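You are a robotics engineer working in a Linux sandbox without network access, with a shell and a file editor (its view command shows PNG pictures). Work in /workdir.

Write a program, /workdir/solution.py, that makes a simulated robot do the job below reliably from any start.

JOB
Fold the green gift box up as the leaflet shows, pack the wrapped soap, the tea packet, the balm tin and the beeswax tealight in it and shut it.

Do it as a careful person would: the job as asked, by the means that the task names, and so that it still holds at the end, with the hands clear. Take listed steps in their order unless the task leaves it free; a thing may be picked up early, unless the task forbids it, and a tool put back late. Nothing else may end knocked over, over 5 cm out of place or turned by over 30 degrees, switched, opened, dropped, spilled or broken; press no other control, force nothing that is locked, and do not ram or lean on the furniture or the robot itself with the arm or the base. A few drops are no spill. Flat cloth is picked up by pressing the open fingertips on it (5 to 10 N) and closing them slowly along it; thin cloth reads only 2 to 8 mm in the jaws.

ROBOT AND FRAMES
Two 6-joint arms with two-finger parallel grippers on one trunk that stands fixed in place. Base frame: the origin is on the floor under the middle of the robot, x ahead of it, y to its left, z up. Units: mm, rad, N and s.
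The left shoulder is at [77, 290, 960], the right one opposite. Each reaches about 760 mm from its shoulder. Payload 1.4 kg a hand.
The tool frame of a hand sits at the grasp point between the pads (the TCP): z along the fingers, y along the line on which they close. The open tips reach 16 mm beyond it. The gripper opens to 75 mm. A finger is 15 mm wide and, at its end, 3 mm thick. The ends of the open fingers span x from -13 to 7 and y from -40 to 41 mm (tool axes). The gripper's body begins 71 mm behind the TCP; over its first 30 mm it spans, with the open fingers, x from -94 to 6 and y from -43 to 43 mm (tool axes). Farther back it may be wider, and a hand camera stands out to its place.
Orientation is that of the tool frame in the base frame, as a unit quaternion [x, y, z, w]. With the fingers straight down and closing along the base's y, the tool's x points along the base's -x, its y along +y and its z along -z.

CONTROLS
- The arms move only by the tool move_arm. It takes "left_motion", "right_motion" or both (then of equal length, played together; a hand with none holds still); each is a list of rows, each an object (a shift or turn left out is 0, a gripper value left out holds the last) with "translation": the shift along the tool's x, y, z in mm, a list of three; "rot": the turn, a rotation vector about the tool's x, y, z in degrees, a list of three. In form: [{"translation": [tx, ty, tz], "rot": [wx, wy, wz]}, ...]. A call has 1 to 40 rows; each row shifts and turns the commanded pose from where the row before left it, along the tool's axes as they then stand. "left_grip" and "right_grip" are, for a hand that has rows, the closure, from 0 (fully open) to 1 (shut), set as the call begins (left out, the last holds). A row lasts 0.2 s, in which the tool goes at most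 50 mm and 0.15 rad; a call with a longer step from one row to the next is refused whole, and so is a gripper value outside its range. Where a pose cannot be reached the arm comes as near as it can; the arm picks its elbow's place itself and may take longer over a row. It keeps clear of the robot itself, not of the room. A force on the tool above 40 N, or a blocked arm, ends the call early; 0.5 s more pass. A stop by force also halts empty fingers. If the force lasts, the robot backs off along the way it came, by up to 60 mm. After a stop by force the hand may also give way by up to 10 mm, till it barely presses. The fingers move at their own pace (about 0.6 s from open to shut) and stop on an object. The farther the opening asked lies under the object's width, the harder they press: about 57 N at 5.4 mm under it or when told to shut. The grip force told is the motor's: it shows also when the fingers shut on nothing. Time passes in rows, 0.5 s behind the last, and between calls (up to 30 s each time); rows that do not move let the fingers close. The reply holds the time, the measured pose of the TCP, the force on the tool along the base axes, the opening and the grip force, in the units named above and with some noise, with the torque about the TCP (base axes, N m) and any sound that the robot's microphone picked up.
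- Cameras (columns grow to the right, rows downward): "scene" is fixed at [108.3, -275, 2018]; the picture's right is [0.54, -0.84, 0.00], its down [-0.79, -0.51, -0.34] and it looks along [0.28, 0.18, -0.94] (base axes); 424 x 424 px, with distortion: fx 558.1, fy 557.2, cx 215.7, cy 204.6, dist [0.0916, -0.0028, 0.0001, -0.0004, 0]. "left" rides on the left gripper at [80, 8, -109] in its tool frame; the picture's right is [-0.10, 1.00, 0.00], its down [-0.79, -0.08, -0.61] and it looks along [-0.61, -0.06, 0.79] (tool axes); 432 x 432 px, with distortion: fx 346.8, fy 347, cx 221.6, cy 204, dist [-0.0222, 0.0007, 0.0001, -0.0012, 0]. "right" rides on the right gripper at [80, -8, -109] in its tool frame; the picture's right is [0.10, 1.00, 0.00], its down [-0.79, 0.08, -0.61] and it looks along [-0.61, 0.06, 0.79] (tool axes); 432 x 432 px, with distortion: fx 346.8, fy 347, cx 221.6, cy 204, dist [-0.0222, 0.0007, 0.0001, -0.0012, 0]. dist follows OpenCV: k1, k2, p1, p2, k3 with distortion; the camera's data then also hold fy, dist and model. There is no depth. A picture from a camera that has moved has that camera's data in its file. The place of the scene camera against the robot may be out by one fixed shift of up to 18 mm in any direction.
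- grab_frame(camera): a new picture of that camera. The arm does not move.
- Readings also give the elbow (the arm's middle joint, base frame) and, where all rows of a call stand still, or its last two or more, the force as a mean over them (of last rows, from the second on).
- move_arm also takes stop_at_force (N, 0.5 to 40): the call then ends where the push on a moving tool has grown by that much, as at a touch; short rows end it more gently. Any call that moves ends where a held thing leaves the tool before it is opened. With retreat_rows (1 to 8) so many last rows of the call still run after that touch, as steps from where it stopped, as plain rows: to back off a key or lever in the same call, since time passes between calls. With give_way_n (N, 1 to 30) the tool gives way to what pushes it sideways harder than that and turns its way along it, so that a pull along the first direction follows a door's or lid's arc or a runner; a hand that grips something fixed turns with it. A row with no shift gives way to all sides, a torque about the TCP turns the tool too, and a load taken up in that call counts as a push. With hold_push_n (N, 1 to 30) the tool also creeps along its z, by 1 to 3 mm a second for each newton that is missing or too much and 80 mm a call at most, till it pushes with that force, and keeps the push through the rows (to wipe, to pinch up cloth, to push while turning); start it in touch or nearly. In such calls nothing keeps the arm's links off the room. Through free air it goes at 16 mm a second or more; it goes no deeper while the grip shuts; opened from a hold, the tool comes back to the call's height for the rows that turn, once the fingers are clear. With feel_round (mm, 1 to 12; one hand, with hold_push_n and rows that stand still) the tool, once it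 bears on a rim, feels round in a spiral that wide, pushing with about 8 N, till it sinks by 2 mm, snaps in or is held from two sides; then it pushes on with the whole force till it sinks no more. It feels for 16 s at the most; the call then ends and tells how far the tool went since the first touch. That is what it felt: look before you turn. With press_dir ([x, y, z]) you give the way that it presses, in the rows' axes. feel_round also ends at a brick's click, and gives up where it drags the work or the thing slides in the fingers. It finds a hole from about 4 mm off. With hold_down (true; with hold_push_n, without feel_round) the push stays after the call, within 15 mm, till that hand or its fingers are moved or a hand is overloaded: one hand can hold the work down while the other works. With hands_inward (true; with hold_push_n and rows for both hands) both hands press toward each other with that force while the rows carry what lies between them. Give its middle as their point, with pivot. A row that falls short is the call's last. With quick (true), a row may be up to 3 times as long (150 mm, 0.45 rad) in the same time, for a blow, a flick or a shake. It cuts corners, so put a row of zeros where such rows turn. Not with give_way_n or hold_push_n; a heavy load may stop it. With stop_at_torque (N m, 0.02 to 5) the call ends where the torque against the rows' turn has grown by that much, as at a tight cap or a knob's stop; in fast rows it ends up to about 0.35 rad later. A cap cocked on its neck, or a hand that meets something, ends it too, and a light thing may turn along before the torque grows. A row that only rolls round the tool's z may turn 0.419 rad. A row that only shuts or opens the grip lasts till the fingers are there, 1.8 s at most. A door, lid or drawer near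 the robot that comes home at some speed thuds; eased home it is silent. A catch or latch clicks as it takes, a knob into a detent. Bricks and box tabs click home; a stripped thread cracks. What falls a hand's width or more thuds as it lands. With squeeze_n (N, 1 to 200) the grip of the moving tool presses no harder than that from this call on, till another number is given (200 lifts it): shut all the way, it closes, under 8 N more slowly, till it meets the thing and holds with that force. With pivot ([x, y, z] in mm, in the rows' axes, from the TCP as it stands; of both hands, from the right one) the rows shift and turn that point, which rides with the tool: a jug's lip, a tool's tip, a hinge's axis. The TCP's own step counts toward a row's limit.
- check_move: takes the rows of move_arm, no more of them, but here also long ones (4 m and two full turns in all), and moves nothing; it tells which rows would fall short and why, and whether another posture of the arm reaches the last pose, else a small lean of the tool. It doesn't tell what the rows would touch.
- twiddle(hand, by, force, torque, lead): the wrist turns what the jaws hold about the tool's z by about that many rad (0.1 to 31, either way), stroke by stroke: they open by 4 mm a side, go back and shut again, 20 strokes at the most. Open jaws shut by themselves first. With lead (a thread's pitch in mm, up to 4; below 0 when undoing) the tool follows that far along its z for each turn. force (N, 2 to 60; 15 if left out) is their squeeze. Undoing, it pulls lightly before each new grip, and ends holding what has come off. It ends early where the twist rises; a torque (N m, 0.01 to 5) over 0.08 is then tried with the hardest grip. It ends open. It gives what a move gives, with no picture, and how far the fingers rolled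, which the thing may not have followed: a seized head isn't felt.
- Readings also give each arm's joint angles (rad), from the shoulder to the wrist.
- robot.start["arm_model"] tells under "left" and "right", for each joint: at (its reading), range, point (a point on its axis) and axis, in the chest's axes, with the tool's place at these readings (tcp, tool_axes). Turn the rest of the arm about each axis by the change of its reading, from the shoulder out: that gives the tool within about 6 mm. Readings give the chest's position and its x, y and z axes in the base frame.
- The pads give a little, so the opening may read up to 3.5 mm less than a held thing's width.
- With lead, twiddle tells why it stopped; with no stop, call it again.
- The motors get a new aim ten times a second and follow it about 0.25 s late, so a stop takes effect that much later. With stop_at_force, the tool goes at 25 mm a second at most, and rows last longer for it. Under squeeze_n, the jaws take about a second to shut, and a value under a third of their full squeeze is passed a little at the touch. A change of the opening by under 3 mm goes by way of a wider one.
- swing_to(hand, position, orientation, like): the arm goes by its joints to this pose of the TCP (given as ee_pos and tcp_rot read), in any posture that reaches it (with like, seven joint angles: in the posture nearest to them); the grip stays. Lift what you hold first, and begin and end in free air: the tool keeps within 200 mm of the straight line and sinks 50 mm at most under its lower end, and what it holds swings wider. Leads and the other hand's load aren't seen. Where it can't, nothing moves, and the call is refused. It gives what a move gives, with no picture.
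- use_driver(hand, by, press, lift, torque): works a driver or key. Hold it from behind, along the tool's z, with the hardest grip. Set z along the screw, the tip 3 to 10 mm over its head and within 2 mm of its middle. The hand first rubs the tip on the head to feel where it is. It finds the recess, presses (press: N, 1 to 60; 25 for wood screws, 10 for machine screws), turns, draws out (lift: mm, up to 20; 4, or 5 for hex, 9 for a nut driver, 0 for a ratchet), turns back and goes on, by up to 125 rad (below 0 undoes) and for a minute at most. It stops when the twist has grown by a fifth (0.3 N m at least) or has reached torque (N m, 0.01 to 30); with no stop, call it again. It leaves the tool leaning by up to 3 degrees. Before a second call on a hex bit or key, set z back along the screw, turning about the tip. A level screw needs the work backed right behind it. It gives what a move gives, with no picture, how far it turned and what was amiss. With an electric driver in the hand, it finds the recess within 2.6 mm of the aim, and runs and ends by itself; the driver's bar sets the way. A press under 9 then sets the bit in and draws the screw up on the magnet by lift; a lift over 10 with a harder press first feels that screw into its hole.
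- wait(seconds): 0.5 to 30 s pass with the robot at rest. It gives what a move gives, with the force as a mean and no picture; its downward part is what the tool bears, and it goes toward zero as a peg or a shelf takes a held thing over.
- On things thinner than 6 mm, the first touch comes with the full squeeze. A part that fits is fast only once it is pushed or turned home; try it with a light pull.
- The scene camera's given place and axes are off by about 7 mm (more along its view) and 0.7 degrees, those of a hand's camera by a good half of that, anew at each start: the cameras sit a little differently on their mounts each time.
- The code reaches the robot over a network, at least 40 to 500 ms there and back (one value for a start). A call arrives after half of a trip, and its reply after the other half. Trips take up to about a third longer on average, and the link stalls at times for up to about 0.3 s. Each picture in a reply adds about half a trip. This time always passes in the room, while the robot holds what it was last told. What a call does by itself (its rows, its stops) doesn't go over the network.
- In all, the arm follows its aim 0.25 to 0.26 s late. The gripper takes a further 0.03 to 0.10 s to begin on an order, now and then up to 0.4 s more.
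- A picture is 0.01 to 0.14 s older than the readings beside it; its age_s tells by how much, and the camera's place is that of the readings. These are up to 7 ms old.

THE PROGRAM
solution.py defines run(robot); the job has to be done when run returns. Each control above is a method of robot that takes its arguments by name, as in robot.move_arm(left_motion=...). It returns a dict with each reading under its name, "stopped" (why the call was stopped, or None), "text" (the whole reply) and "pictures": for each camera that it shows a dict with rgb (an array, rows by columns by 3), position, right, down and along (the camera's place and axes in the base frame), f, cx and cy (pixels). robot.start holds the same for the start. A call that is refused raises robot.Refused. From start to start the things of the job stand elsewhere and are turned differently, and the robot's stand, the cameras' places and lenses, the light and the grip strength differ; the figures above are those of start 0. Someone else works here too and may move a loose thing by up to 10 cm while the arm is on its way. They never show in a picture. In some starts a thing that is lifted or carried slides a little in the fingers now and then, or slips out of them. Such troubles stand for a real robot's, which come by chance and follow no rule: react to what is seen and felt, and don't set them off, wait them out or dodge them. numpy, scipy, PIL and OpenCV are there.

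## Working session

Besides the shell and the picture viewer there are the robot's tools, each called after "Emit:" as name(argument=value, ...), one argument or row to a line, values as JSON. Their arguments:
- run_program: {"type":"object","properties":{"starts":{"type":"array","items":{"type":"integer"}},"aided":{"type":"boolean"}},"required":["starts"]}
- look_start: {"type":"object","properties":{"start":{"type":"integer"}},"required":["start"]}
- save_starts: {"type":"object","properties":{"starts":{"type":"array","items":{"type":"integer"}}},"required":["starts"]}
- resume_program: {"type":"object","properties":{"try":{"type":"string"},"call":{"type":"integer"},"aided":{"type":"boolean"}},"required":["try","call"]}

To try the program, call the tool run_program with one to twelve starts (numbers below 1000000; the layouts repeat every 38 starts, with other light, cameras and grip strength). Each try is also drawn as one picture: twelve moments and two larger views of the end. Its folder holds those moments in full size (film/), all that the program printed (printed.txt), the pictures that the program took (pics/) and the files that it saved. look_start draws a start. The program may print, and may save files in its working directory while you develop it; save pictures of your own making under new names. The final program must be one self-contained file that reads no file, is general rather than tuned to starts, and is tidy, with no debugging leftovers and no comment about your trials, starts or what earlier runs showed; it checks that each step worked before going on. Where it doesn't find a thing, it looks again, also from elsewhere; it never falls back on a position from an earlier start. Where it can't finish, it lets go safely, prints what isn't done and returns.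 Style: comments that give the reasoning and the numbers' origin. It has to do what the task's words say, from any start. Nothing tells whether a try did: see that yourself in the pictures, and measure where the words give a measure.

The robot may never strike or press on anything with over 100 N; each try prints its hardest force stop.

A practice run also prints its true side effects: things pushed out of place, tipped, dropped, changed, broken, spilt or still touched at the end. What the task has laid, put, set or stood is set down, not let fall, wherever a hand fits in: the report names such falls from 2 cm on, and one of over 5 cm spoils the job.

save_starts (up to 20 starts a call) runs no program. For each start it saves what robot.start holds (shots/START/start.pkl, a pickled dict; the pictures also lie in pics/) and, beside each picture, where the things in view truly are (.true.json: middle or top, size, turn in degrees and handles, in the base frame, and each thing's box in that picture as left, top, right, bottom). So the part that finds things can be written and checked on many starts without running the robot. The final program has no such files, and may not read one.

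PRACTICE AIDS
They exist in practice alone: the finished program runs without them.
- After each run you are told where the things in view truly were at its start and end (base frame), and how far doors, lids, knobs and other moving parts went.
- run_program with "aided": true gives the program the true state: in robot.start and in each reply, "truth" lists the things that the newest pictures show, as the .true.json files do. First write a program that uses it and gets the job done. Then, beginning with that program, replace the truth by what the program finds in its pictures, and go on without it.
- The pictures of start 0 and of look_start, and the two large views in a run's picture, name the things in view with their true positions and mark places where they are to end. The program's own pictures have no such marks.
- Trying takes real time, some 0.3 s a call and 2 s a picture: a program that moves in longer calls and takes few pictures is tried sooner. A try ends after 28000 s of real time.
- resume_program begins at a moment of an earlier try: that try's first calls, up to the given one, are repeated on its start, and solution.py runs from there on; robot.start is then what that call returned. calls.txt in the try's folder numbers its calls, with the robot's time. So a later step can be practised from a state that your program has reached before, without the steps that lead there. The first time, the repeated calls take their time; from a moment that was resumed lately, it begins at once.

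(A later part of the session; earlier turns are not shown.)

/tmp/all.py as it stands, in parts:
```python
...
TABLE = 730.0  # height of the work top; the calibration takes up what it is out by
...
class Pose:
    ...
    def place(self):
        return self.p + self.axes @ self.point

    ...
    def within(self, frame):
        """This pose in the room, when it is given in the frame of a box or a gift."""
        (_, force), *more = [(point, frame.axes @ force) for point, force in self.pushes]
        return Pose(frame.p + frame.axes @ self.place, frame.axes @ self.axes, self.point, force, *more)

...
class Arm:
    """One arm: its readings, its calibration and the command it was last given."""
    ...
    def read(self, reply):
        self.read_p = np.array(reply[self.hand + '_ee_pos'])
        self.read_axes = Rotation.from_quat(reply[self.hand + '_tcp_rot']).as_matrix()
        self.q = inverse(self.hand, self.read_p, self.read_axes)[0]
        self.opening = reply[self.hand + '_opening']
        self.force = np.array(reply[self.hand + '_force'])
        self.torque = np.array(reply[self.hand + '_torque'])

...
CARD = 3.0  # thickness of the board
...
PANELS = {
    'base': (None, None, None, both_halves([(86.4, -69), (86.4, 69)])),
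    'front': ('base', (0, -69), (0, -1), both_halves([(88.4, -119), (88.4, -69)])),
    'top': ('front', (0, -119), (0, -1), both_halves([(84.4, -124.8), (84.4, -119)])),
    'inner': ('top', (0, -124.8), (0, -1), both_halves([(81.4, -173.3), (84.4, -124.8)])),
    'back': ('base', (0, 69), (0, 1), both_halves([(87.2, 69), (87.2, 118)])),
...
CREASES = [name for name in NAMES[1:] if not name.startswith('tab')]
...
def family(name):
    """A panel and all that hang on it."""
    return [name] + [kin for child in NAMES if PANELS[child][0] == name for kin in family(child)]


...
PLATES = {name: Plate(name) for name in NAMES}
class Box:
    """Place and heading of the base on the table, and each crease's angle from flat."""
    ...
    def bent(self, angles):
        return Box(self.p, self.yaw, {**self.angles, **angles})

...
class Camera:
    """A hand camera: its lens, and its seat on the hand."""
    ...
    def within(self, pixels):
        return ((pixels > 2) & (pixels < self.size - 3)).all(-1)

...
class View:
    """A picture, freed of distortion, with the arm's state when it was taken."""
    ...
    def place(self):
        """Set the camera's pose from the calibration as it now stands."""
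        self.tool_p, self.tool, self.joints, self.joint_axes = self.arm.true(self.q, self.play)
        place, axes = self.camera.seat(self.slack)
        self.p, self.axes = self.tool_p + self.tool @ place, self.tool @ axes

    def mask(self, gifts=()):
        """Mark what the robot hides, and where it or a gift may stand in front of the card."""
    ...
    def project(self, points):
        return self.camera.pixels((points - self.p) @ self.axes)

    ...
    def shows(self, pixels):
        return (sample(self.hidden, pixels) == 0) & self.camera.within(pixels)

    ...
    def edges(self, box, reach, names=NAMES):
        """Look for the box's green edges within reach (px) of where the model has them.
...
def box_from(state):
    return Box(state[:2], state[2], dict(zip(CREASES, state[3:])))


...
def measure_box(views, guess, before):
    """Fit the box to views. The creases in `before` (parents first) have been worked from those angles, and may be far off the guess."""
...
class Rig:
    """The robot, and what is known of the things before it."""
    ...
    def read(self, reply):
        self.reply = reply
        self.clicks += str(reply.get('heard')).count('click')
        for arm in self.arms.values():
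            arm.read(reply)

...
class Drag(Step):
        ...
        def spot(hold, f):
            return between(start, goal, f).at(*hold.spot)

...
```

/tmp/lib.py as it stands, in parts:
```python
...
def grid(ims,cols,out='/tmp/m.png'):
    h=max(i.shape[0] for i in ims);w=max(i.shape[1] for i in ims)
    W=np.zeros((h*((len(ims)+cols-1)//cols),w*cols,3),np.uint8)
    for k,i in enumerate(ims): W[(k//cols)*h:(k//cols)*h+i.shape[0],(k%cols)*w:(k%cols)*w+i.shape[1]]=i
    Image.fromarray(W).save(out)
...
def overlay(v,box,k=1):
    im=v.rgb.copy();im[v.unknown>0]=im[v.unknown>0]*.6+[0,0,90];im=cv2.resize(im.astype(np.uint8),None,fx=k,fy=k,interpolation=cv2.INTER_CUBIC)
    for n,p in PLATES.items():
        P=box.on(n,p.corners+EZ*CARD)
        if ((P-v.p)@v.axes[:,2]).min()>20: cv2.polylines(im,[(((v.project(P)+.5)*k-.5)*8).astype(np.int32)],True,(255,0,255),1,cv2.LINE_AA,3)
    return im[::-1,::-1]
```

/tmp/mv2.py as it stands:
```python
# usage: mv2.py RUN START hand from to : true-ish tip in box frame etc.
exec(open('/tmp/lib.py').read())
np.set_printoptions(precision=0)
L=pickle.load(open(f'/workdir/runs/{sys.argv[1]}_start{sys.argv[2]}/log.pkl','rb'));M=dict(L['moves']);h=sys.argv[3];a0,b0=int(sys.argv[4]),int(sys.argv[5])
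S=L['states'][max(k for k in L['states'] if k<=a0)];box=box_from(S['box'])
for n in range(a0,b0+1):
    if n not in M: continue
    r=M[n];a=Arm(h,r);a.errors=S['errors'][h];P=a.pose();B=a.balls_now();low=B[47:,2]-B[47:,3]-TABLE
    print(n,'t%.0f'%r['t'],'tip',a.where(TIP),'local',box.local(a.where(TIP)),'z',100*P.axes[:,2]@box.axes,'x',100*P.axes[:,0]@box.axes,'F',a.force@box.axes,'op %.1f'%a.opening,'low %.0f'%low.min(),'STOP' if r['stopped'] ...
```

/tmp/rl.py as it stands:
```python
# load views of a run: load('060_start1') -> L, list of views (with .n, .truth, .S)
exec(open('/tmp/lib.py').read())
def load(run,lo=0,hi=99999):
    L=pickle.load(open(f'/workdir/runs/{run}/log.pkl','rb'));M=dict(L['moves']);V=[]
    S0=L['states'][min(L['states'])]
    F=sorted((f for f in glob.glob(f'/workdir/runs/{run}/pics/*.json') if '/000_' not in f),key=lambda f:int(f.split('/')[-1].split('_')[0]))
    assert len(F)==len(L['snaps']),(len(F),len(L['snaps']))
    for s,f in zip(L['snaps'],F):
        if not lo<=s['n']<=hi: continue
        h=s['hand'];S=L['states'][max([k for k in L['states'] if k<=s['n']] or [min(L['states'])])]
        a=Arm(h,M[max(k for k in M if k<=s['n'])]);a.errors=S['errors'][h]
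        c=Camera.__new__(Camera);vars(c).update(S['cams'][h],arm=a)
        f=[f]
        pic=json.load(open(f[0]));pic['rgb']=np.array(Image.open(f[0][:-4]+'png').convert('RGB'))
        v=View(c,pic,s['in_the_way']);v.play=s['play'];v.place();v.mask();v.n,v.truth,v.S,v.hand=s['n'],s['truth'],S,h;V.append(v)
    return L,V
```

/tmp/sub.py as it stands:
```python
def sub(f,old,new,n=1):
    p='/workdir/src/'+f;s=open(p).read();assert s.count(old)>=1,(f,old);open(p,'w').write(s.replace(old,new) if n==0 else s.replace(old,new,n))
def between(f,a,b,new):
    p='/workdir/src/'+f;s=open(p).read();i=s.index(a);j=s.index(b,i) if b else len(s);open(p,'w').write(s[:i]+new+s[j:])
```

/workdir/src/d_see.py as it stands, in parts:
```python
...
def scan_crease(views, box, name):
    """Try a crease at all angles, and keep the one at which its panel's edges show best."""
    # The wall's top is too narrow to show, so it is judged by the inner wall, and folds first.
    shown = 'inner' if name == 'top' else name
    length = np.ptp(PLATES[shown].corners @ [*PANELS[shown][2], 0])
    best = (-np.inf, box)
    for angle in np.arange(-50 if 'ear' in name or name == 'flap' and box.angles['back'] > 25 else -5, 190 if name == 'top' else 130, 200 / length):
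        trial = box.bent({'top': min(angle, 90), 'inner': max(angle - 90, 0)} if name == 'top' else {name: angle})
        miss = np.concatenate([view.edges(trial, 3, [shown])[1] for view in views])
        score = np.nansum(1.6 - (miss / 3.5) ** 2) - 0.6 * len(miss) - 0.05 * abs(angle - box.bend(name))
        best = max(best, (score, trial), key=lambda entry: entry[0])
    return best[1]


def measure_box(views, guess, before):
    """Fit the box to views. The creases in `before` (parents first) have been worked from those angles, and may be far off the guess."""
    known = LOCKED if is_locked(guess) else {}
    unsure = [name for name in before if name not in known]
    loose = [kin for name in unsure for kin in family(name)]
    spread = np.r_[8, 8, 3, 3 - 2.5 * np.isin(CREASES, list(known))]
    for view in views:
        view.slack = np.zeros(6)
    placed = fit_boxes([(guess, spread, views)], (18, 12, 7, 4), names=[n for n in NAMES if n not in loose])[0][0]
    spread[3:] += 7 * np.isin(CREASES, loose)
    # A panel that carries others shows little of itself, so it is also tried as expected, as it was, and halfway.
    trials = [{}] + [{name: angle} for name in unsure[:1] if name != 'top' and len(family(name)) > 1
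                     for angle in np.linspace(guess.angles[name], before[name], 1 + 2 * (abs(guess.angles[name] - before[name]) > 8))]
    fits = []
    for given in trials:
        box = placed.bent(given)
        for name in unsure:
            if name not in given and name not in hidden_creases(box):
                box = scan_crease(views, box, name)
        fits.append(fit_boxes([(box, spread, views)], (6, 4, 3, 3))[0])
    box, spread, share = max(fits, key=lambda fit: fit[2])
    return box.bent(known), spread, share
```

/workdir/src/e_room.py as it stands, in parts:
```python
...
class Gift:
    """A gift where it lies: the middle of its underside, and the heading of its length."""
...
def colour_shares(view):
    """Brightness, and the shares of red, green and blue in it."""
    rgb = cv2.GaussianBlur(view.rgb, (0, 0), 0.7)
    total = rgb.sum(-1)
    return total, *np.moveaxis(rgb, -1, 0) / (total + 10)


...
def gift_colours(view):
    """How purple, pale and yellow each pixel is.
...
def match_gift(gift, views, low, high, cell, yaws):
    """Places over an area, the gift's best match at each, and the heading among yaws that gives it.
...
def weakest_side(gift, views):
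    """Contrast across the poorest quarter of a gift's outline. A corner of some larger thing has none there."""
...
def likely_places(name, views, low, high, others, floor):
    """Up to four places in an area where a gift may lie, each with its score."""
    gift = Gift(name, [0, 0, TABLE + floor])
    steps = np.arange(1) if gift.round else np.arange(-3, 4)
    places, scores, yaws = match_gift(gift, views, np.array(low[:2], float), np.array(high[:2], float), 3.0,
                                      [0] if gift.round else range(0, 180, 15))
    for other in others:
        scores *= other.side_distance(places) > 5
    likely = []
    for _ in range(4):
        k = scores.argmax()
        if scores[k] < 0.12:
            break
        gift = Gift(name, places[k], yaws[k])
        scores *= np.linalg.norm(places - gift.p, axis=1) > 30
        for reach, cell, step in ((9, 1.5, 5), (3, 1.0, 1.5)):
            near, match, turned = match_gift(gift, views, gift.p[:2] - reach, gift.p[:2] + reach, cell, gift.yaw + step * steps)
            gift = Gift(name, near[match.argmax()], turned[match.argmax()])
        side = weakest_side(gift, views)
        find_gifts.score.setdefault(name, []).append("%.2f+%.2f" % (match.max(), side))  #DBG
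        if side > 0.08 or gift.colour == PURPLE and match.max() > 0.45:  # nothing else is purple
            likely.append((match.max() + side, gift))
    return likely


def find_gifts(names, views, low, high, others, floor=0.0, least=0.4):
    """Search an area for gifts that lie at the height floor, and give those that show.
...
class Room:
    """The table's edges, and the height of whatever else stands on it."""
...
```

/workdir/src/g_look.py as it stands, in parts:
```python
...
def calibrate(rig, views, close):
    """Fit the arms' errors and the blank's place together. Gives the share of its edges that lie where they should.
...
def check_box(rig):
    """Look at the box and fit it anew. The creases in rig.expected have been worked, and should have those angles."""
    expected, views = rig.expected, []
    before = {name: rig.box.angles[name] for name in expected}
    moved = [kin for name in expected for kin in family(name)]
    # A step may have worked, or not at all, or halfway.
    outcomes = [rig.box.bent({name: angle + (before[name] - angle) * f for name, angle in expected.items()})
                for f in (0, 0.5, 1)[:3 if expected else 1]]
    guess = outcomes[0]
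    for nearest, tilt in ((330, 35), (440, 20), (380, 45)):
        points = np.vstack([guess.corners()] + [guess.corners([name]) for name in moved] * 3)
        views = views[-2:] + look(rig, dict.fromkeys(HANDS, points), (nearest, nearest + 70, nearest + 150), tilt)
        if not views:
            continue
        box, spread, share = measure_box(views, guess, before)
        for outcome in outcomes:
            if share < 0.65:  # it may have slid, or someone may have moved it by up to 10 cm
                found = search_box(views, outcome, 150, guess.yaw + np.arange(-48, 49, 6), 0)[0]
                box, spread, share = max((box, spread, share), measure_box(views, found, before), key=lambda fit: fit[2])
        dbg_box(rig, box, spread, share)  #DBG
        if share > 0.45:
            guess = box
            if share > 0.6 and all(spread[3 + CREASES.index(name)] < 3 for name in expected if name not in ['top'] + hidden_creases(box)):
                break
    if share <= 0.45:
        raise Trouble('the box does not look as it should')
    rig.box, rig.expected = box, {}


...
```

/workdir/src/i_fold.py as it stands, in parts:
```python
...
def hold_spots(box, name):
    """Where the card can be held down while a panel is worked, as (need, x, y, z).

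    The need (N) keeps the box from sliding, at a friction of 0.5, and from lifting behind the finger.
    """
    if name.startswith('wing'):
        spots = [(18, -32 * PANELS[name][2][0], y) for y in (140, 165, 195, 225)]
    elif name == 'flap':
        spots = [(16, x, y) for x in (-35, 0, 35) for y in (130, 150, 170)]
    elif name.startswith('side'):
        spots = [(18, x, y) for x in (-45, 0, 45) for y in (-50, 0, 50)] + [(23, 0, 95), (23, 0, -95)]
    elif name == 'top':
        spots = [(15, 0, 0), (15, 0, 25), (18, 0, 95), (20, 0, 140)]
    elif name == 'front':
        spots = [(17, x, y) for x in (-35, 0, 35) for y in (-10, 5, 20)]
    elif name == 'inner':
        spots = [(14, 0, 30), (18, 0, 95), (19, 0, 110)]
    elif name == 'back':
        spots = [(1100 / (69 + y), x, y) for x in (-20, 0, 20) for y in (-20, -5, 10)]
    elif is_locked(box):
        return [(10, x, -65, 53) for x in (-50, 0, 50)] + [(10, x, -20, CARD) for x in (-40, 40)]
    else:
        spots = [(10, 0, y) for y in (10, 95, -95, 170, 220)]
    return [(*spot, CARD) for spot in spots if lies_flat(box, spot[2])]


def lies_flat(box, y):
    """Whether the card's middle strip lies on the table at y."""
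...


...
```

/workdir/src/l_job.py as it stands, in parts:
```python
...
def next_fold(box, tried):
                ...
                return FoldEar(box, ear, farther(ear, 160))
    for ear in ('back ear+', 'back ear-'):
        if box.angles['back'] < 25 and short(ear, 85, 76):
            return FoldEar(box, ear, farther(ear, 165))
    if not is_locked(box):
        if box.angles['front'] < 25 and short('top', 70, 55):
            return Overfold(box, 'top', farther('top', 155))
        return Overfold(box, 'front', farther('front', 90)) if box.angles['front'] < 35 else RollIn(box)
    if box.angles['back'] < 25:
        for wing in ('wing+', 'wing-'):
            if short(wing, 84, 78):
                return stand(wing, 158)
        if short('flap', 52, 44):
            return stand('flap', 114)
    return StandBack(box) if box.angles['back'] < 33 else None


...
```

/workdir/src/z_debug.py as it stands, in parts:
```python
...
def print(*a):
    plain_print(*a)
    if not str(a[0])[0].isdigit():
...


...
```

```bash
cd /workdir; cat > /tmp/b215.py <<'EOF'
exec(open('/tmp/lib.py').read())
run='068_start215'
L=pickle.load(open(f'/workdir/runs/{run}/log.pkl','rb'));M=dict(L['moves'])
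F=sorted((f for f in glob.glob(f'/workdir/runs/{run}/pics/*.json') if '/000_' not in f),key=lambda f:int(f.split('/')[-1].split('_')[0]))
def pic(f):
    p=json.load(open(f));p['rgb']=np.array(Image.open(f[:-4]+'png').convert('RGB'));return p
class R: pass
rig=Rig.__new__(Rig);rig.arms={};rig.cameras={};rig.gifts={};rig._box=None;rig.room=Room()
V=[]
for s,f in zip(L['snaps'],F):
    h=s['hand'];m=M[max(k for k in M if k<=s['n'])]
    if h not in rig.arms: rig.arms[h]=Arm(h,m);rig.cameras[h]=Camera(rig.arms[h],pic(f))
    rig.arms[h].read(m)
    v=View(rig.cameras[h],pic(f),s['in_the_way']);v.play=s['play'];v.place();v.n=s['n'];V.append(v)
rig.box=Box([545,-230],20)
views=V[:22];print(calibrate(rig,views,[V[10:16],V[16:22]]),rig.box.p)
for v in V: v.place();v.mask()
pickle.dump((V,rig.box),open('/tmp/v215.pkl','wb'))
EOF
python3 /tmp/b215.py; cat > /tmp/c215.py <<'EOF'
exec(open('/tmp/lib.py').read())
V,box=pickle.load(open('/tmp/v215.pkl','rb'))
views=[(v,gift_colours(v)) for v in V[:22]]
g=Gift('tea packet',[0,0,TABLE])
pl,sc,yw=match_gift(g,views,np.array([390.,-400]),np.array([780.,560]),3.0,range(0,180,15))
near=np.linalg.norm(pl[:,:2]-[547,113],axis=1)<20;print('at truth',sc[near].max())
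for _ in range(12):
    k=sc.argmax();print(pl[k],sc[k].round(2),yw[k]);sc=sc*(np.linalg.norm(pl-pl[k],axis=1)>30)
ims=[]
for v,c in views:
    px=v.project(np.array([547,113,748.]))
    if v.camera.within(px) and v.shows(px[None,None])[0,0]:
        x,y=px.astype(int);f=lambda im:cv2.resize(np.pad(im,((70,70),(70,70),(0,0)))[y:y+140,x:x+140].astype(np.uint8),None,fx=1.5,fy=1.5)
        ims+=[f(v.rgb),f(c*255)];t,r,g_,b=colour_shares(v);print(v.n,v.arm.hand,v.rgb[y-8,x-8],np.median(b[y-10:y+10,x-10:x+10]).round(3),np.median(b[b>0.1]).round(3))
grid(ims[:18],6)
EOF
python3 /tmp/c215.py
```

```text
0.8003705419175544 [ 538.65 -207.27  730.  ]
at truth 0.35168505233267083
[462. 542. 730.] 0.42 0
[543. 119. 730.] 0.35 45
[768. 509. 730.] 0.32 90
[735.   5. 730.] 0.31 0
[768. 554. 730.] 0.31 90
[522. 362. 730.] 0.26 45
[ 762. -373.  730.] 0.24 90
[732. -58. 730.] 0.24 90
[633. 560. 730.] 0.24 90
[ 738. -133.  730.] 0.23 90
[552. 551. 730.] 0.23 90
[768.   5. 730.] 0.21 0
11 left [255. 252. 228.] 0.304 0.225
14 left [255. 255. 236.] 0.307 0.244
22 right [240. 246. 251.] 0.336 0.291
```

View /tmp/m.png

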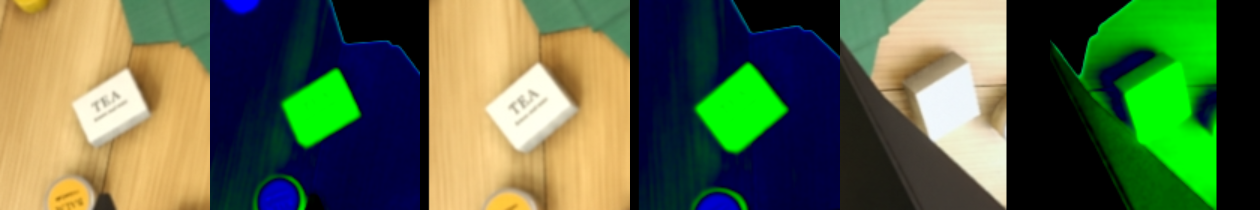

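```bash
cd /workdir; cat > /tmp/c215.py <<'EOF'
exec(open('/tmp/lib.py').read())
V,box=pickle.load(open('/tmp/v215.pkl','rb'))
for sel in (V[:22],V[22:32],V[32:42],V[42:52]):
  views=[(v,gift_colours(v)) for v in sel]
  find_gifts.score={}
  print([(round(s,2),g.p,g.yaw) for s,g in likely_places('tea packet',views,(390,-400),(780,560),[],0)],find_gifts.score)
  g=Gift('tea packet',[547,113,TABLE],36)
  for v,c in views:
    pl,sc,yw=match_gift(g,[(v,c)],g.p[:2]-15,g.p[:2]+15,1.5,[26,36,46])
    if abs(sc).max()>0.01: k=sc.argmax();print('  ',v.n,v.arm.hand,pl[k],sc[k].round(2),yw[k],round(weakest_side(Gift(g.name,pl[k],yw[k]),[(v,c)]),2))
  pl,sc,yw=match_gift(g,views,g.p[:2]-15,g.p[:2]+15,1.5,[26,36,46]);k=sc.argmax();print('  all',pl[k],sc[k].round(2),yw[k],weakest_side(Gift(g.name,pl[k],yw[k]),views))
  pl,sc,yw=match_gift(g,views,g.p[:2]-15,g.p[:2]+15,3,range(0,180,15));k=sc.argmax();print('  coarse',pl[k],sc[k].round(2),yw[k])
EOF
python3 /tmp/c215.py
```

```text
[(np.float64(1.02), array([546.5, 113. , 730. ]), np.float64(36.5))] {'tea packet': ['0.38+-0.01', '0.60+0.42', '0.19+0.01', '0.41+0.00']}
   8 left [532. 128. 730.] 0.15 46 0.0
   11 left [547. 113. 730.] 0.65 36 0.61
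   14 left [547. 113. 730.] 0.69 36 0.66
   22 right [554.5 128.  730. ] 0.38 46 -0.0
   36 left [532.  98. 730.] 0.07 46 -0.06
  all [547. 113. 730.] 0.6 36 0.42051556867137757
  coarse [538. 110. 730.] 0.35 120
[] {'tea packet': ['0.42+-0.00', '0.41+0.03', '0.32+-0.00', '0.28+-0.00']}
   53 left [545.5 113.  730. ] 0.68 36 0.59
  all [545.5 113.  730. ] 0.68 36 0.5865178776509834
  coarse [538. 107. 730.] 0.45 120
[] {'tea packet': ['0.43+-0.05', '0.45+-0.01', '0.30+-0.00', '0.30+-0.00']}
   59 left [547.  111.5 730. ] 0.63 36 0.52
   63 left [535.  123.5 730. ] 0.31 26 -0.0
   66 left [562. 128. 730.] 0.13 36 -0.01
   69 left [538.  108.5 730. ] 0.53 36 0.0
   72 left [548.5 113.  730. ] 0.66 36 0.57
  all [547. 113. 730.] 0.65 36 0.5273523166471599
  coarse [538. 107. 730.] 0.41 120
[] {'tea packet': ['0.37+-0.34', '0.40+0.00', '0.35+-0.00', '0.21+-0.00']}
   84 left [544. 113. 730.] 0.7 36 0.67
   87 left [550.  114.5 730. ] 0.65 36 0.53
  all [545.5 113.  730. ] 0.61 36 0.3681784963959621
  coarse [538. 107. 730.] 0.41 120
```

```bash
cd /workdir; cat > /tmp/e5.py <<'EOF'
exec(open('/tmp/sub.py').read())
sub('e_room.py','''    steps = np.arange(1) if gift.round else np.arange(-3, 4)
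''','''    # Seen at a slant, an oblong packet may look square, so its heading is sought anew with each view's own outline.
    stages = (12, 1.5, np.arange(0, 180, 10)), (3, 1.0, np.arange(-6, 7, 1.5))
''')
sub('e_room.py','''        for reach, cell, step in ((9, 1.5, 5), (3, 1.0, 1.5)):
            near, match, turned = match_gift(gift, views, gift.p[:2] - reach, gift.p[:2] + reach, cell, gift.yaw + step * steps)
''','''        for reach, cell, turns in stages:
            near, match, turned = match_gift(gift, views, gift.p[:2] - reach, gift.p[:2] + reach, cell,
                                             [0] if gift.round else gift.yaw + turns)
''')
sub('e_room.py','''    stages = (12''','''    refinements = (12''')
sub('e_room.py','''in stages:
            near''','''in refinements:
            near''')
sub('e_room.py','''    for _ in range(4):
        k = scores.argmax()''','''    for _ in range(5):
        k = scores.argmax()''')
sub('e_room.py','Up to four places','Up to five places')
EOF
python3 /tmp/e5.py; time python3 /tmp/c215.py | grep "tea packet"; cat > /tmp/r196.py <<'EOF'
exec(open('/tmp/rl.py').read())
L,V=load('068_start196',569,573)
f=L['fits'][-1];print(f['expected'],[v.n for v in V])
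b=box_from(f['guess']);before={n:b.angles[n] for n in f['expected']};print(before)
guess=b.bent(f['expected'])
for v in V: v.mask([Gift(n,*g) for n,g in v.S['gifts'].items()])
f0=fit_boxes
def fit_boxes(g,r,*a,**k):
    o=f0(g,r,*a,**k);x=o[0][0];print('  from',{n:round(g[0][0].angles[n]) for n in family('back')},'->',{n:round(x.angles[n]) for n in family('back')},round(o[0][2],2),sum(len(v.edges(x,3)[0]) for v in V));return o
box,sp,sh=measure_box(V,guess,before)
t=box.bent({n:f['truth'][n]['now'] for n in family('back')})
spread=np.r_[8,8,3,[5]*len(CREASES)]
t2=fit_boxes([(t,spread,V)],(6,4,3,3))[0][0]
g2=fit_boxes([(Box(box.p,box.yaw,guess.angles),spread,V)],(10,6,4,3,3))[0][0]
grid([overlay(v,x,2) for x in (box,t2) for v in V],2)
EOF
python3 /tmp/r196.py
```

```text
[(np.float64(1.02), array([546.5, 113. , 730. ]), np.float64(216.5))] {'tea packet': ['0.37+-0.03', '0.60+0.42', '0.36+0.04', '0.41+0.00', '0.28+0.00']}
[(np.float64(1.3), array([546., 113., 730.]), np.float64(217.0))] {'tea packet': ['0.68+0.62', '0.41+0.03', '0.32+-0.00', '0.34+-0.00', '0.22+-0.06']}
[(np.float64(1.26), array([546.5, 112. , 730. ]), np.float64(217.0))] {'tea packet': ['0.43+-0.05', '0.65+0.61', '0.30+-0.00', '0.30+-0.00', '0.32+-0.00']}
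[(np.float64(0.92), array([546., 113., 730.]), np.float64(215.5)), (np.float64(0.9), array([549., 115., 730.]), np.float64(216.0))] {'tea packet': ['0.43+-0.02', '0.61+0.32', '0.35+-0.00', '0.23+-0.05', '0.59+0.32']}
{'back': 42, 'lid': 5} [571, 572]
{'back': 6.728997522911784e-05, 'lid': 0.9008010419695129}
  from {'back': 42, 'lid': 5, 'flap': 60, 'wing+': 97, 'wing-': 87} -> {'back': 42, 'lid': 5, 'flap': 60, 'wing+': 97, 'wing-': 87} 0.82 608
  from {'back': 36, 'lid': 22, 'flap': 60, 'wing+': 97, 'wing-': 87} -> {'back': 32, 'lid': 26, 'flap': 56, 'wing+': 100, 'wing-': 81} 0.6 569
  from {'back': 42, 'lid': 14, 'flap': 60, 'wing+': 97, 'wing-': 87} -> {'back': 40, 'lid': 16, 'flap': 60, 'wing+': 97, 'wing-': 80} 0.58 568
  from {'back': 21, 'lid': 40, 'flap': 60, 'wing+': 97, 'wing-': 87} -> {'back': 23, 'lid': 38, 'flap': 56, 'wing+': 105, 'wing-': 82} 0.64 587
  from {'back': 0, 'lid': 65, 'flap': 60, 'wing+': 97, 'wing-': 87} -> {'back': 4, 'lid': 62, 'flap': 54, 'wing+': 99, 'wing-': 86} 0.57 644
  from {'back': 42, 'lid': 0, 'flap': 64, 'wing+': 96, 'wing-': 88} -> {'back': 39, 'lid': 4, 'flap': 62, 'wing+': 95, 'wing-': 87} 0.81 607
  from {'back': 42, 'lid': 5, 'flap': 60, 'wing+': 97, 'wing-': 87} -> {'back': 39, 'lid': 4, 'flap': 62, 'wing+': 95, 'wing-': 87} 0.81 607
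real	0m4.607s
user	0m4.394s
sys	0m0.171s
```

```bash
cd /workdir; cat > /tmp/e6.py <<'EOF'
exec(open('/tmp/sub.py').read())
sub('d_see.py','''    # The wall's top is too narrow to show, so it is judged by the inner wall, and folds first.
    shown = 'inner' if name == 'top' else name
    length = np.ptp(PLATES[shown].corners @ [*PANELS[shown][2], 0])
''','''    # The wall's top is too narrow to show, so it is judged by the inner wall, and folds first. The lid has no free edge.
    shown = {'top': ['inner'], 'lid': ['lid', 'wing+', 'wing-']}.get(name, [name])
    length = np.ptp(PLATES[shown[0]].corners @ [*PANELS[shown[0]][2], 0])
''')
sub('d_see.py','view.edges(trial, 3, [shown])','view.edges(trial, 3, shown)')
sub('d_see.py','''    fits = []
    for given in trials:''','''    fits = []
    for given in trials + [{name: guess.angles[name] for name in unsure}] * (len(unsure) > 1):''')
sub('i_fold.py','''    return [(*spot, CARD) for spot in spots if lies_flat(box, spot[2])]
''','''    flat = [spot for spot in spots if lies_flat(box, spot[2])]
    return [(*spot, CARD) for spot in flat or spots]
''')
sub('l_job.py','''    if box.angles['back'] < 25:
        for wing''','''    if box.angles['back'] < 25 and not tried['StandBack', 'back']:
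        for wing''')
EOF
python3 /tmp/e6.py; python3 /tmp/r196.py; cat /tmp/st.py; python3 /tmp/mv2.py 068 207 left 350 364; python3 /tmp/mv2.py 068 207 right 347 364
```

```text
{'back': 42, 'lid': 5} [571, 572]
{'back': 6.728997522911784e-05, 'lid': 0.9008010419695129}
  from {'back': 42, 'lid': 5, 'flap': 60, 'wing+': 97, 'wing-': 87} -> {'back': 42, 'lid': 5, 'flap': 60, 'wing+': 97, 'wing-': 87} 0.82 608
  from {'back': 36, 'lid': 9, 'flap': 60, 'wing+': 97, 'wing-': 87} -> {'back': 39, 'lid': 4, 'flap': 62, 'wing+': 95, 'wing-': 87} 0.81 609
  from {'back': 42, 'lid': 0, 'flap': 60, 'wing+': 97, 'wing-': 87} -> {'back': 39, 'lid': 4, 'flap': 62, 'wing+': 95, 'wing-': 87} 0.81 609
  from {'back': 21, 'lid': 31, 'flap': 60, 'wing+': 97, 'wing-': 87} -> {'back': 33, 'lid': 12, 'flap': 59, 'wing+': 94, 'wing-': 88} 0.64 608
  from {'back': 0, 'lid': 65, 'flap': 60, 'wing+': 97, 'wing-': 87} -> {'back': 4, 'lid': 62, 'flap': 54, 'wing+': 99, 'wing-': 86} 0.57 644
  from {'back': 42, 'lid': 5, 'flap': 60, 'wing+': 97, 'wing-': 87} -> {'back': 39, 'lid': 5, 'flap': 60, 'wing+': 96, 'wing-': 87} 0.65 604
  from {'back': 42, 'lid': 0, 'flap': 64, 'wing+': 96, 'wing-': 88} -> {'back': 39, 'lid': 4, 'flap': 62, 'wing+': 95, 'wing-': 87} 0.81 608
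  from {'back': 42, 'lid': 5, 'flap': 60, 'wing+': 97, 'wing-': 87} -> {'back': 39, 'lid': 4, 'flap': 62, 'wing+': 95, 'wing-': 87} 0.81 607
# rig at a logged state: rig=at('064_start63',242)
import os;os.environ['OMP_NUM_THREADS']='1'
import sys,glob,pickle,time,json
from PIL import Image
for f in sorted(glob.glob('/workdir/src/[a-z]_*.py')): exec(compile(open(f).read(),f,'exec'))
print=plain_print
def at(run,call=None):
    St=pickle.load(open(f'/workdir/runs/{run}/log.pkl','rb'))['states']
    d=pickle.load(open('/workdir/shots/19/start.pkl','rb'))
    class R: start=d
    return dbg_restore(R,St[max(k for k in St if k<=call) if call else min(St)])
def draw(rig,boxes=(),out='/tmp/m.png',pts=()):
    G=table_grid((150,-620),(850,620),2)
    D=rig.room.distance(G.reshape(-1,3)+EZ*8).reshape(G.shape[:2]);I=rig.room.inside(G)
    im=np.full(G.shape[:2]+(3,),230,np.uint8);im[I<0]=150;im[D<3]=(60,60,60)
    for b,c in zip((rig.box,*boxes),[(0,140,0),(0,0,255),(255,0,0),(255,0,255)]):
        for n,p in PLATES.items(): cv2.polylines(im,[((b.on(n,p.corners)[:,:2]-(150,-620))/2)[:,::-1].astype(np.int32)],True,c,1)
    for g in rig.gifts.values(): cv2.fillConvexPoly(im,cv2.convexHull(((g.corners()[:,:2]-(150,-620))/2)[:,::-1].astype(np.int32)),(255,120,0))
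    for p in pts: cv2.circle(im,[int((p[1]+620)/2),int((p[0]-150)/2)],2,(255,0,0),-1)
    Image.fromarray(im[::-1,::-1]).save(out)
350 t873 tip [520.  87. 741.] local [198.  98.  11.] z [-28. -51. -81.] x [-20.  86. -47.] F [-5.  5.  1.] op 0.1 low 146 
351 t874 tip [520.  86. 743.] local [198.  97.  13.] z [-28. -51. -82.] x [-20.  86. -47.] F [-6.  6.  2.] op 0.1 low 148 
352 t876 tip [519.  84. 743.] local [196.  96.  13.] z [-28. -51. -82.] x [-20.  86. -47.] F [-5.  5.  2.] op 0.1 low 148 
353 t877 tip [514.  83. 737.] local [190.  97.   7.] z [-27. -51. -82.] x [-19.  86. -48.] F [ 8. -3. -1.] op 0.1 low 143 
354 t880 tip [490.  68. 753.] local [162.  96.  23.] z [-29. -51. -81.] x [-20.  86. -47.] F [11. -4. -1.] op 0.1 low 157 
355 t882 tip [474.  59. 759.] local [144.  95.  29.] z [-28. -52. -81.] x [-20.  86. -48.] F [10. -2.  1.] op 0.1 low 164 
356 t884 tip [472.  58. 760.] local [142.  95.  30.] z [-27. -50. -82.] x [-19.  86. -47.] F [10. -3. -1.] op 0.1 low 166 
357 t886 tip [472.  55. 753.] local [140.  93.  23.] z [-23. -52. -83.] x [-18.  86. -49.] F [11. -3.  0.] op 0.1 low 161 
358 t887 tip [470.  54. 753.] local [138.  93.  23.] z [-23. -51. -83.] x [-18.  86. -48.] F [12. -2. -1.] op 0.1 low 161 
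359 t890 tip [473.  52. 745.] local [139.  90.  15.] z [-19. -52. -83.] x [-17.  85. -50.] F [7. 3. 5.] op 0.1 low 155 
360 t891 tip [470.  51. 745.] local [137.  90.  15.] z [-19. -52. -83.] x [-17.  85. -49.] F [8. 3. 6.] op 0.1 low 154 
361 t893 tip [470.  52. 745.] local [137.  90.  15.] z [-20. -52. -83.] x [-17.  85. -49.] F [8. 1. 6.] op 0.1 low 154 
362 t894 tip [470.  52. 745.] local [137.  91.  15.] z [-20. -52. -83.] x [-17.  85. -49.] F [6. 2. 6.] op 0.1 low 154 
363 t895 tip [470.  52. 745.] local [137.  91.  15.] z [-20. -52. -83.] x [-17.  85. -49.] F [7. 2. 4.] op 0.1 low 154 
364 t899 tip [502.  74. 803.] local [175.  95.  73.] z [-27. -52. -81.] x [-20.  85. -48.] F [-0.  0. -2.] op 0.1 low 208 
348 t869 tip [361.   1. 732.] local [17. 97.  2.] z [ 28.  -0. -96.] x [   4. -100.    1.] F [ 2. -0. 14.] op 0.0 low 142 
349 t871 tip [361.   1. 732.] local [17. 97.  2.] z [ 28.  -0. -96.] x [   4. -100.    1.] F [ 2. -1. 15.] op 0.0 low 142 
350 t873 tip [361.   1. 732.] local [17. 97.  2.] z [ 28.  -0. -96.] x [   4. -100.    1.] F [ 3.  0. 14.] op 0.0 low 142 
351 t874 tip [361.   1. 732.] local [17. 97.  2.] z [ 28.  -0. -96.] x [   4. -100.    1.] F [ 2.  0. 15.] op 0.0 low 142 
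352 t876 tip [361.   1. 732.] local [17. 97.  2.] z [ 28.  -0. -96.] x [   4. -100.    1.] F [ 2.  0. 16.] op 0.0 low 142 
353 t877 tip [361.   1. 732.] local [17. 97.  2.] z [ 28.  -0. -96.] x [   4. -100.    1.] F [ 2. -1. 15.] op 0.0 low 142 
354 t880 tip [361.   1. 732.] local [17. 97.  2.] z [ 28.  -0. -96.] x [   4. -100.    1.] F [ 2.  0. 17.] op 0.0 low 142 
355 t882 tip [361.   1. 732.] local [17. 97.  2.] z [ 28.  -0. -96.] x [   4. -100.    1.] F [ 2.  1. 16.] op 0.0 low 142 
356 t884 tip [361.   1. 732.] local [17. 97.  2.] z [ 28.  -0. -96.] x [   4. -100.    1.] F [ 2.  0. 16.] op 0.0 low 142 
357 t886 tip [361.   1. 732.] local [17. 97.  2.] z [ 28.  -0. -96.] x [   4. -100.    1.] F [ 1.  1. 16.] op 0.0 low 142 
358 t887 tip [361.   1. 732.] local [17. 97.  2.] z [ 28.  -0. -96.] x [   4. -100.    1.] F [ 1.  1. 16.] op 0.0 low 142 
359 t890 tip [361.   1. 732.] local [17. 97.  2.] z [ 28.  -0. -96.] x [   4. -100.    1.] F [ 1.  1. 16.] op 0.0 low 142 
360 t891 tip [361.   1. 732.] local [17. 97.  2.] z [ 28.  -0. -96.] x [   4. -100.    1.] F [ 2. -1. 17.] op 0.0 low 142 
361 t893 tip [361.   1. 732.] local [17. 97.  2.] z [ 28.  -0. -96.] x [   4. -100.    1.] F [ 1. -0. 16.] op 0.0 low 142 
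362 t894 tip [361.   1. 732.] local [17. 97.  2.] z [ 28.  -0. -96.] x [   4. -100.    1.] F [ 2.  1. 16.] op 0.0 low 142 
363 t895 tip [361.   1. 732.] local [17. 97.  2.] z [ 28.  -0. -96.] x [   4. -100.    1.] F [ 0. -1. 17.] op 0.0 low 142 
364 t899 tip [361.   1. 732.] local [17. 97.  2.] z [ 28.  -0. -96.] x [   4. -100.    1.] F [ 1.  1. 15.] op 0.0 low 142 
```

View /workdir/runs/068_start207/film.png

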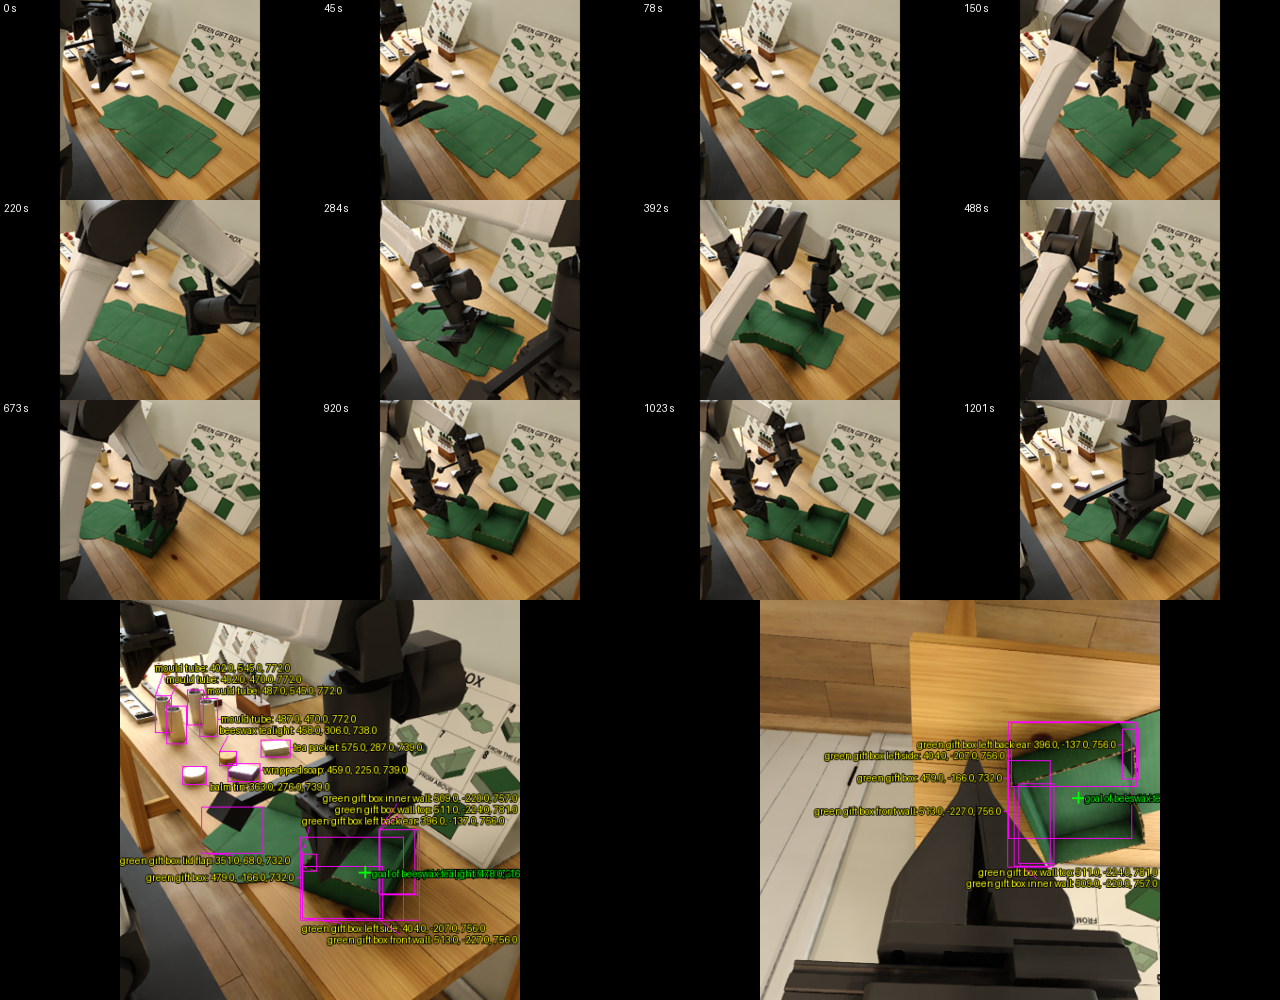

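```bash
cd /workdir; cat > /tmp/wp.py <<'EOF'
import glob,re,sys
pat=sys.argv[1]
for f in sorted(glob.glob('/workdir/runs/06[5-9]_start*/lines.txt')+glob.glob('/workdir/runs/07*_start*/lines.txt')):
    L=open(f).read().split('\n');box=''
    for i,l in enumerate(L):
        if ' box 0' in l: box=re.search(r'\[.*?\] -?\d+',l)[0]
        if re.search('plan Overfold '+pat,l) and i+1<len(L):
            P=[]
            for m in L[i+1:i+14]:
                if ' plan ' in m or ' box 0' in m or 'best place' in m: break
                if ' push ' in m: P.append(m)
            if P:
                w=re.search(r"(-?\d+) \('(\w)\w+', (\(.*?\))",l)
                print(f.split('/')[-2][1:].replace('start',''),l.split()[3],box.replace('.',''),w[1],w[2],w[3].replace(' ',''),' '.join('%s(%d,%d)%s'%(m.split()[2],*(lambda v:(round(v[0]),round(v[2])))([float(x) for x in re.search(r'\[(.*?)\]',m)[1].split()]),m.split()[-1]) for m in P))
EOF
python3 /tmp/wp.py 'wing\+' | sort -k7 | cut -c1-130
```

```text
68_210 wing+ [ 559 -148] 390 -0 l (-15,1,-30,-10) 65(7,-5)50 100(2,0)93 130(9,-4)116 158(-8,-2)172
66_107 wing+ [ 360 -168] 1 -1 l (-15,1,-30,-10) 65(-2,-10)56 100(-2,-4)90 130(5,-2)107 158(3,-1)154
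66_83 wing+ [ 553 -149] 30 -1 l (-15,1,-30,-10) 65(2,-6)60 100(1,-4)95 130(2,-2)129 158(-2,-4)171
68_214 wing+ [ 549 -151] 30 -1 l (-15,1,-30,-10) 65(9,-7)46 100(3,-1)94 130(12,-2)107 158(-7,-2)171
66_138 wing+ [ 552 -199] 30 -3 l (-15,1,-30,-10) 65(6,-8)52 100(2,-3)93 130(8,-2)117 158(-8,-3)172
65_67 wing+ [ 404 -145] 16 -3 l (-15,1,0,6) 65(1,-6)68 100(-2,-6)106 130(4,0)123 158(-1,-4)166
65_75 wing+ [ 414 -192] 375 -8 l (15,1,-15,-3) 65(2,-4)52 100(-2,-2)94 130(2,1)111 158(1,1)150
65_75 wing+ [ 415 -194] 375 -8 r (15,1,15,-3) 100(1,-1)100 130(-4,-1)136 162(-3,0)164
65_72 wing+ [ 555 -100] 390 0 l (-15,1,-30,-10) 65(2,-8)58 100(2,-4)92 130(-1,-3)135 158(1,-2)165
67_176 wing+ [ 550 -148] 32 0 l (15,1,-30,-10) 65(7,-6)53 100(2,-3)95 130(1,-4)135 158(-2,-3)168
67_162 wing+ [ 381 -151] 1 1 l (-15,-1,-30,-10) 65(-2,-4)68 100(-1,-3)102 130(0,-2)135 158(-8,-3)170
68_196 wing+ [ 535 -149] 30 1 l (-15,1,-30,-10) 65(0,-6)65 100(0,-5)100 130(-3,0)134 158(-4,-4)168
66_76 wing+ [ 542 -147] 31 1 l (-15,1,-30,-10) 65(2,-5)59 100(3,-2)92 130(2,-2)129 158(1,-4)164
68_190 wing+ [ 542 -145] 30 1 l (-15,1,-30,-10) 65(4,-6)59 100(-2,-4)106 130(0,-4)138 158(-2,-2)167
65_100 wing+ [ 552 -149] 30 1 l (-15,1,-30,-10) 65(6,-6)52 100(3,-1)92 130(10,-2)109 158(-1,-1)163
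68_207 wing+ [ 490 -156] 30 2 l (-15,1,-30,-20) 65(-5,-13)63 100(2,-12)83 130(15,-10)87 166(23,-2)92
68_207 wing+ [ 485 -159] 29 2 l (0,1,-30,-20) 65(-4,-11)64 100(3,-8)85 130(15,-7)91 166(24,-1)93
66_89 wing+ [ 360 -164] -2 2 l (0,1,-30,-3) 65(2,-7)59 100(-1,-2)98 130(-4,-4)140 158(0,0)158
66_111 wing+ [ 364 -159] -1 2 l (0,1,-30,-3) 65(4,-7)54 100(0,-2)96 130(8,-2)109 158(-21,-3)172
68_209 wing+ [ 391 -107] 15 2 l (0,1,0,6) 65(3,-2)64 100(-3,-3)106 130(-1,0)132 158(-2,-2)164
68_207 wing+ [ 487 -158] 29 2 l (15,1,-30,-20) 65(-6,-15)70 100(4,-9)85 130(15,-8)92 166(25,0)93
67_164 wing+ [ 376 -159] -2 4 l (-15,-1,-30,-3) 65(-1,-3)67 100(-2,-4)105 130(-4,-4)141 158(-2,-4)168
65_66 wing+ [ 350 -244] 359 6 r (15,-1,30,-10) 65(-2,-5)64 100(1,-4)95 130(1,-3)130 158(-2,-2)163
68_207 wing+ [ 491 -154] 30 7 l (15,1,-30,-20) 65(-3,-13)66 100(4,-9)85 130(14,-7)91 166(24,-1)93
68_207 wing+ [ 495 -149] 30 8 l (-15,1,-30,-20) 65(-6,-14)66 100(4,-14)83 130(13,-10)86 162(22,-3)90
67_154 wing+ [ 486 -149] 30 8 l (0,1,-30,-20) 65(2,-6)58 100(-4,-4)111 130(1,-4)138 158(-1,0)166
68_207 wing+ [ 496 -149] 30 8 l (0,1,-30,-20) 65(2,-7)54 100(4,-4)85 130(15,-5)93 158(24,0)92
68_211 wing+ [ 439 -109] 19 9 l (-15,1,-30,-10) 65(-3,-4)71 100(2,-3)98 130(0,0)133 158(-2,-4)170
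66_84 wing+ [ 424 -165] 20 9 l (-15,1,-30,-10) 65(1,-7)62 100(0,-5)100 130(0,-6)140 158(0,0)161
68_208 wing+ [ 429 -104] 376 9 l (-15,1,-30,-10) 65(2,-5)57 100(3,-1)92 130(10,0)110 158(0,-1)167
68_206 wing+ [ 421 -196] 19 9 l (-15,1,-30,-10) 65(6,-3)52 100(3,1)92 130(3,1)127 158(0,0)165
67_156 wing+ [409 -94] 363 3 l (-15,-1,-15,-3) 65(-1,-3)68 100(-1,-4)101 130(1,-2)132 158(-6,-4)172
66_81 wing+ [436 -85] 20 9 l (-15,1,-30,-10) 65(1,-4)61 100(3,-1)92 130(8,-2)115 158(-4,-2)170
66_90 wing+ [403 -82] 18 1 l (-15,1,-30,-3) 65(0,-2)65 100(0,-1)100 130(0,-2)136 158(0,-1)166
66_79 wing+ [393   1] 11 -5 l (0,1,-15,-3) 65(5,-6)54 100(0,-3)97 130(10,-1)108 158(-9,-1)167
67_181 wing+ [311 -97] -15 -6 l (0,1,0,6) 65(1,-4)69 100(-2,-4)107 130(-4,-1)138 158(-1,-1)164
67_161 wing+ [385 -30] 4 9 l (15,-1,-15,-10) 65(2,-4)62 100(2,-2)95 130(0,-3)136 158(0,1)161
67_155 wing+ [388  -6] 13 0 l (15,-1,-15,-3) 65(-1,-2)66 100(-2,-2)100 130(3,0)124 158(-1,-1)164
66_77 wing+ [405  16] 2 -6 l (15,-1,-30,-3) 65(1,-3)64 100(-7,-5)110 130(-2,-3)134 158(-2,-3)166
65_74 wing+ [440  70] 18 -6 l (15,-1,0,-10) 65(0,-4)59 100(2,-2)92 130(4,-1)123 158(1,2)159
67_158 wing+ [422  54] 14 -7 l (15,-1,0,-3) 65(2,-3)57 100(-2,0)98 130(2,0)124 158(0,0)160
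66_87 wing+ [490  -2] 151 10 l (15,-1,30,-3) 65(1,5)67 100(-6,3)111 130(-9,-1)146 158(-4,-3)169
65_71 wing+ [504  -1] 150 10 l (15,-1,30,-3) 65(6,0)60 100(-1,1)105 130(-1,0)137 158(0,-2)164
67_167 wing+ [406 -97] 379 9 l (15,1,-30,-10) 65(-1,-5)61 100(1,-3)92 130(11,0)104 158(-51,-6)126
65_70 wing+ [466 -49] 16 5 l (15,1,-30,-10) 65(0,-6)61 100(0,-3)96 130(0,-2)130 158(-4,-3)166
65_101 wing+ [533 -50] 31 -2 l (15,1,-30,-10) 65(9,-8)52 100(4,-5)94 130(7,0)124 158(-7,-2)168
67_167 wing+ [405 -98] 379 8 l (15,1,-30,-20) 65(-13,-8)74 100(-6,-3)112 130(-6,-3)142 162(0,0)167
65_68 wing+ [469 -84] 374 4 l (15,1,-30,-3) 65(2,-6)64 100(0,-5)99 130(7,-1)118 158(-7,-2)168
67_179 wing+ [412 -98] 5 3 l (15,1,-30,-3) 65(5,-6)54 100(-1,-3)99 130(8,-2)112 158(-1,0)162
68_191 wing+ [463 -65] 14 5 l (15,1,-30,-3) 65(5,-7)53 100(-1,-3)98 130(6,-3)119 158(4,1)157
```

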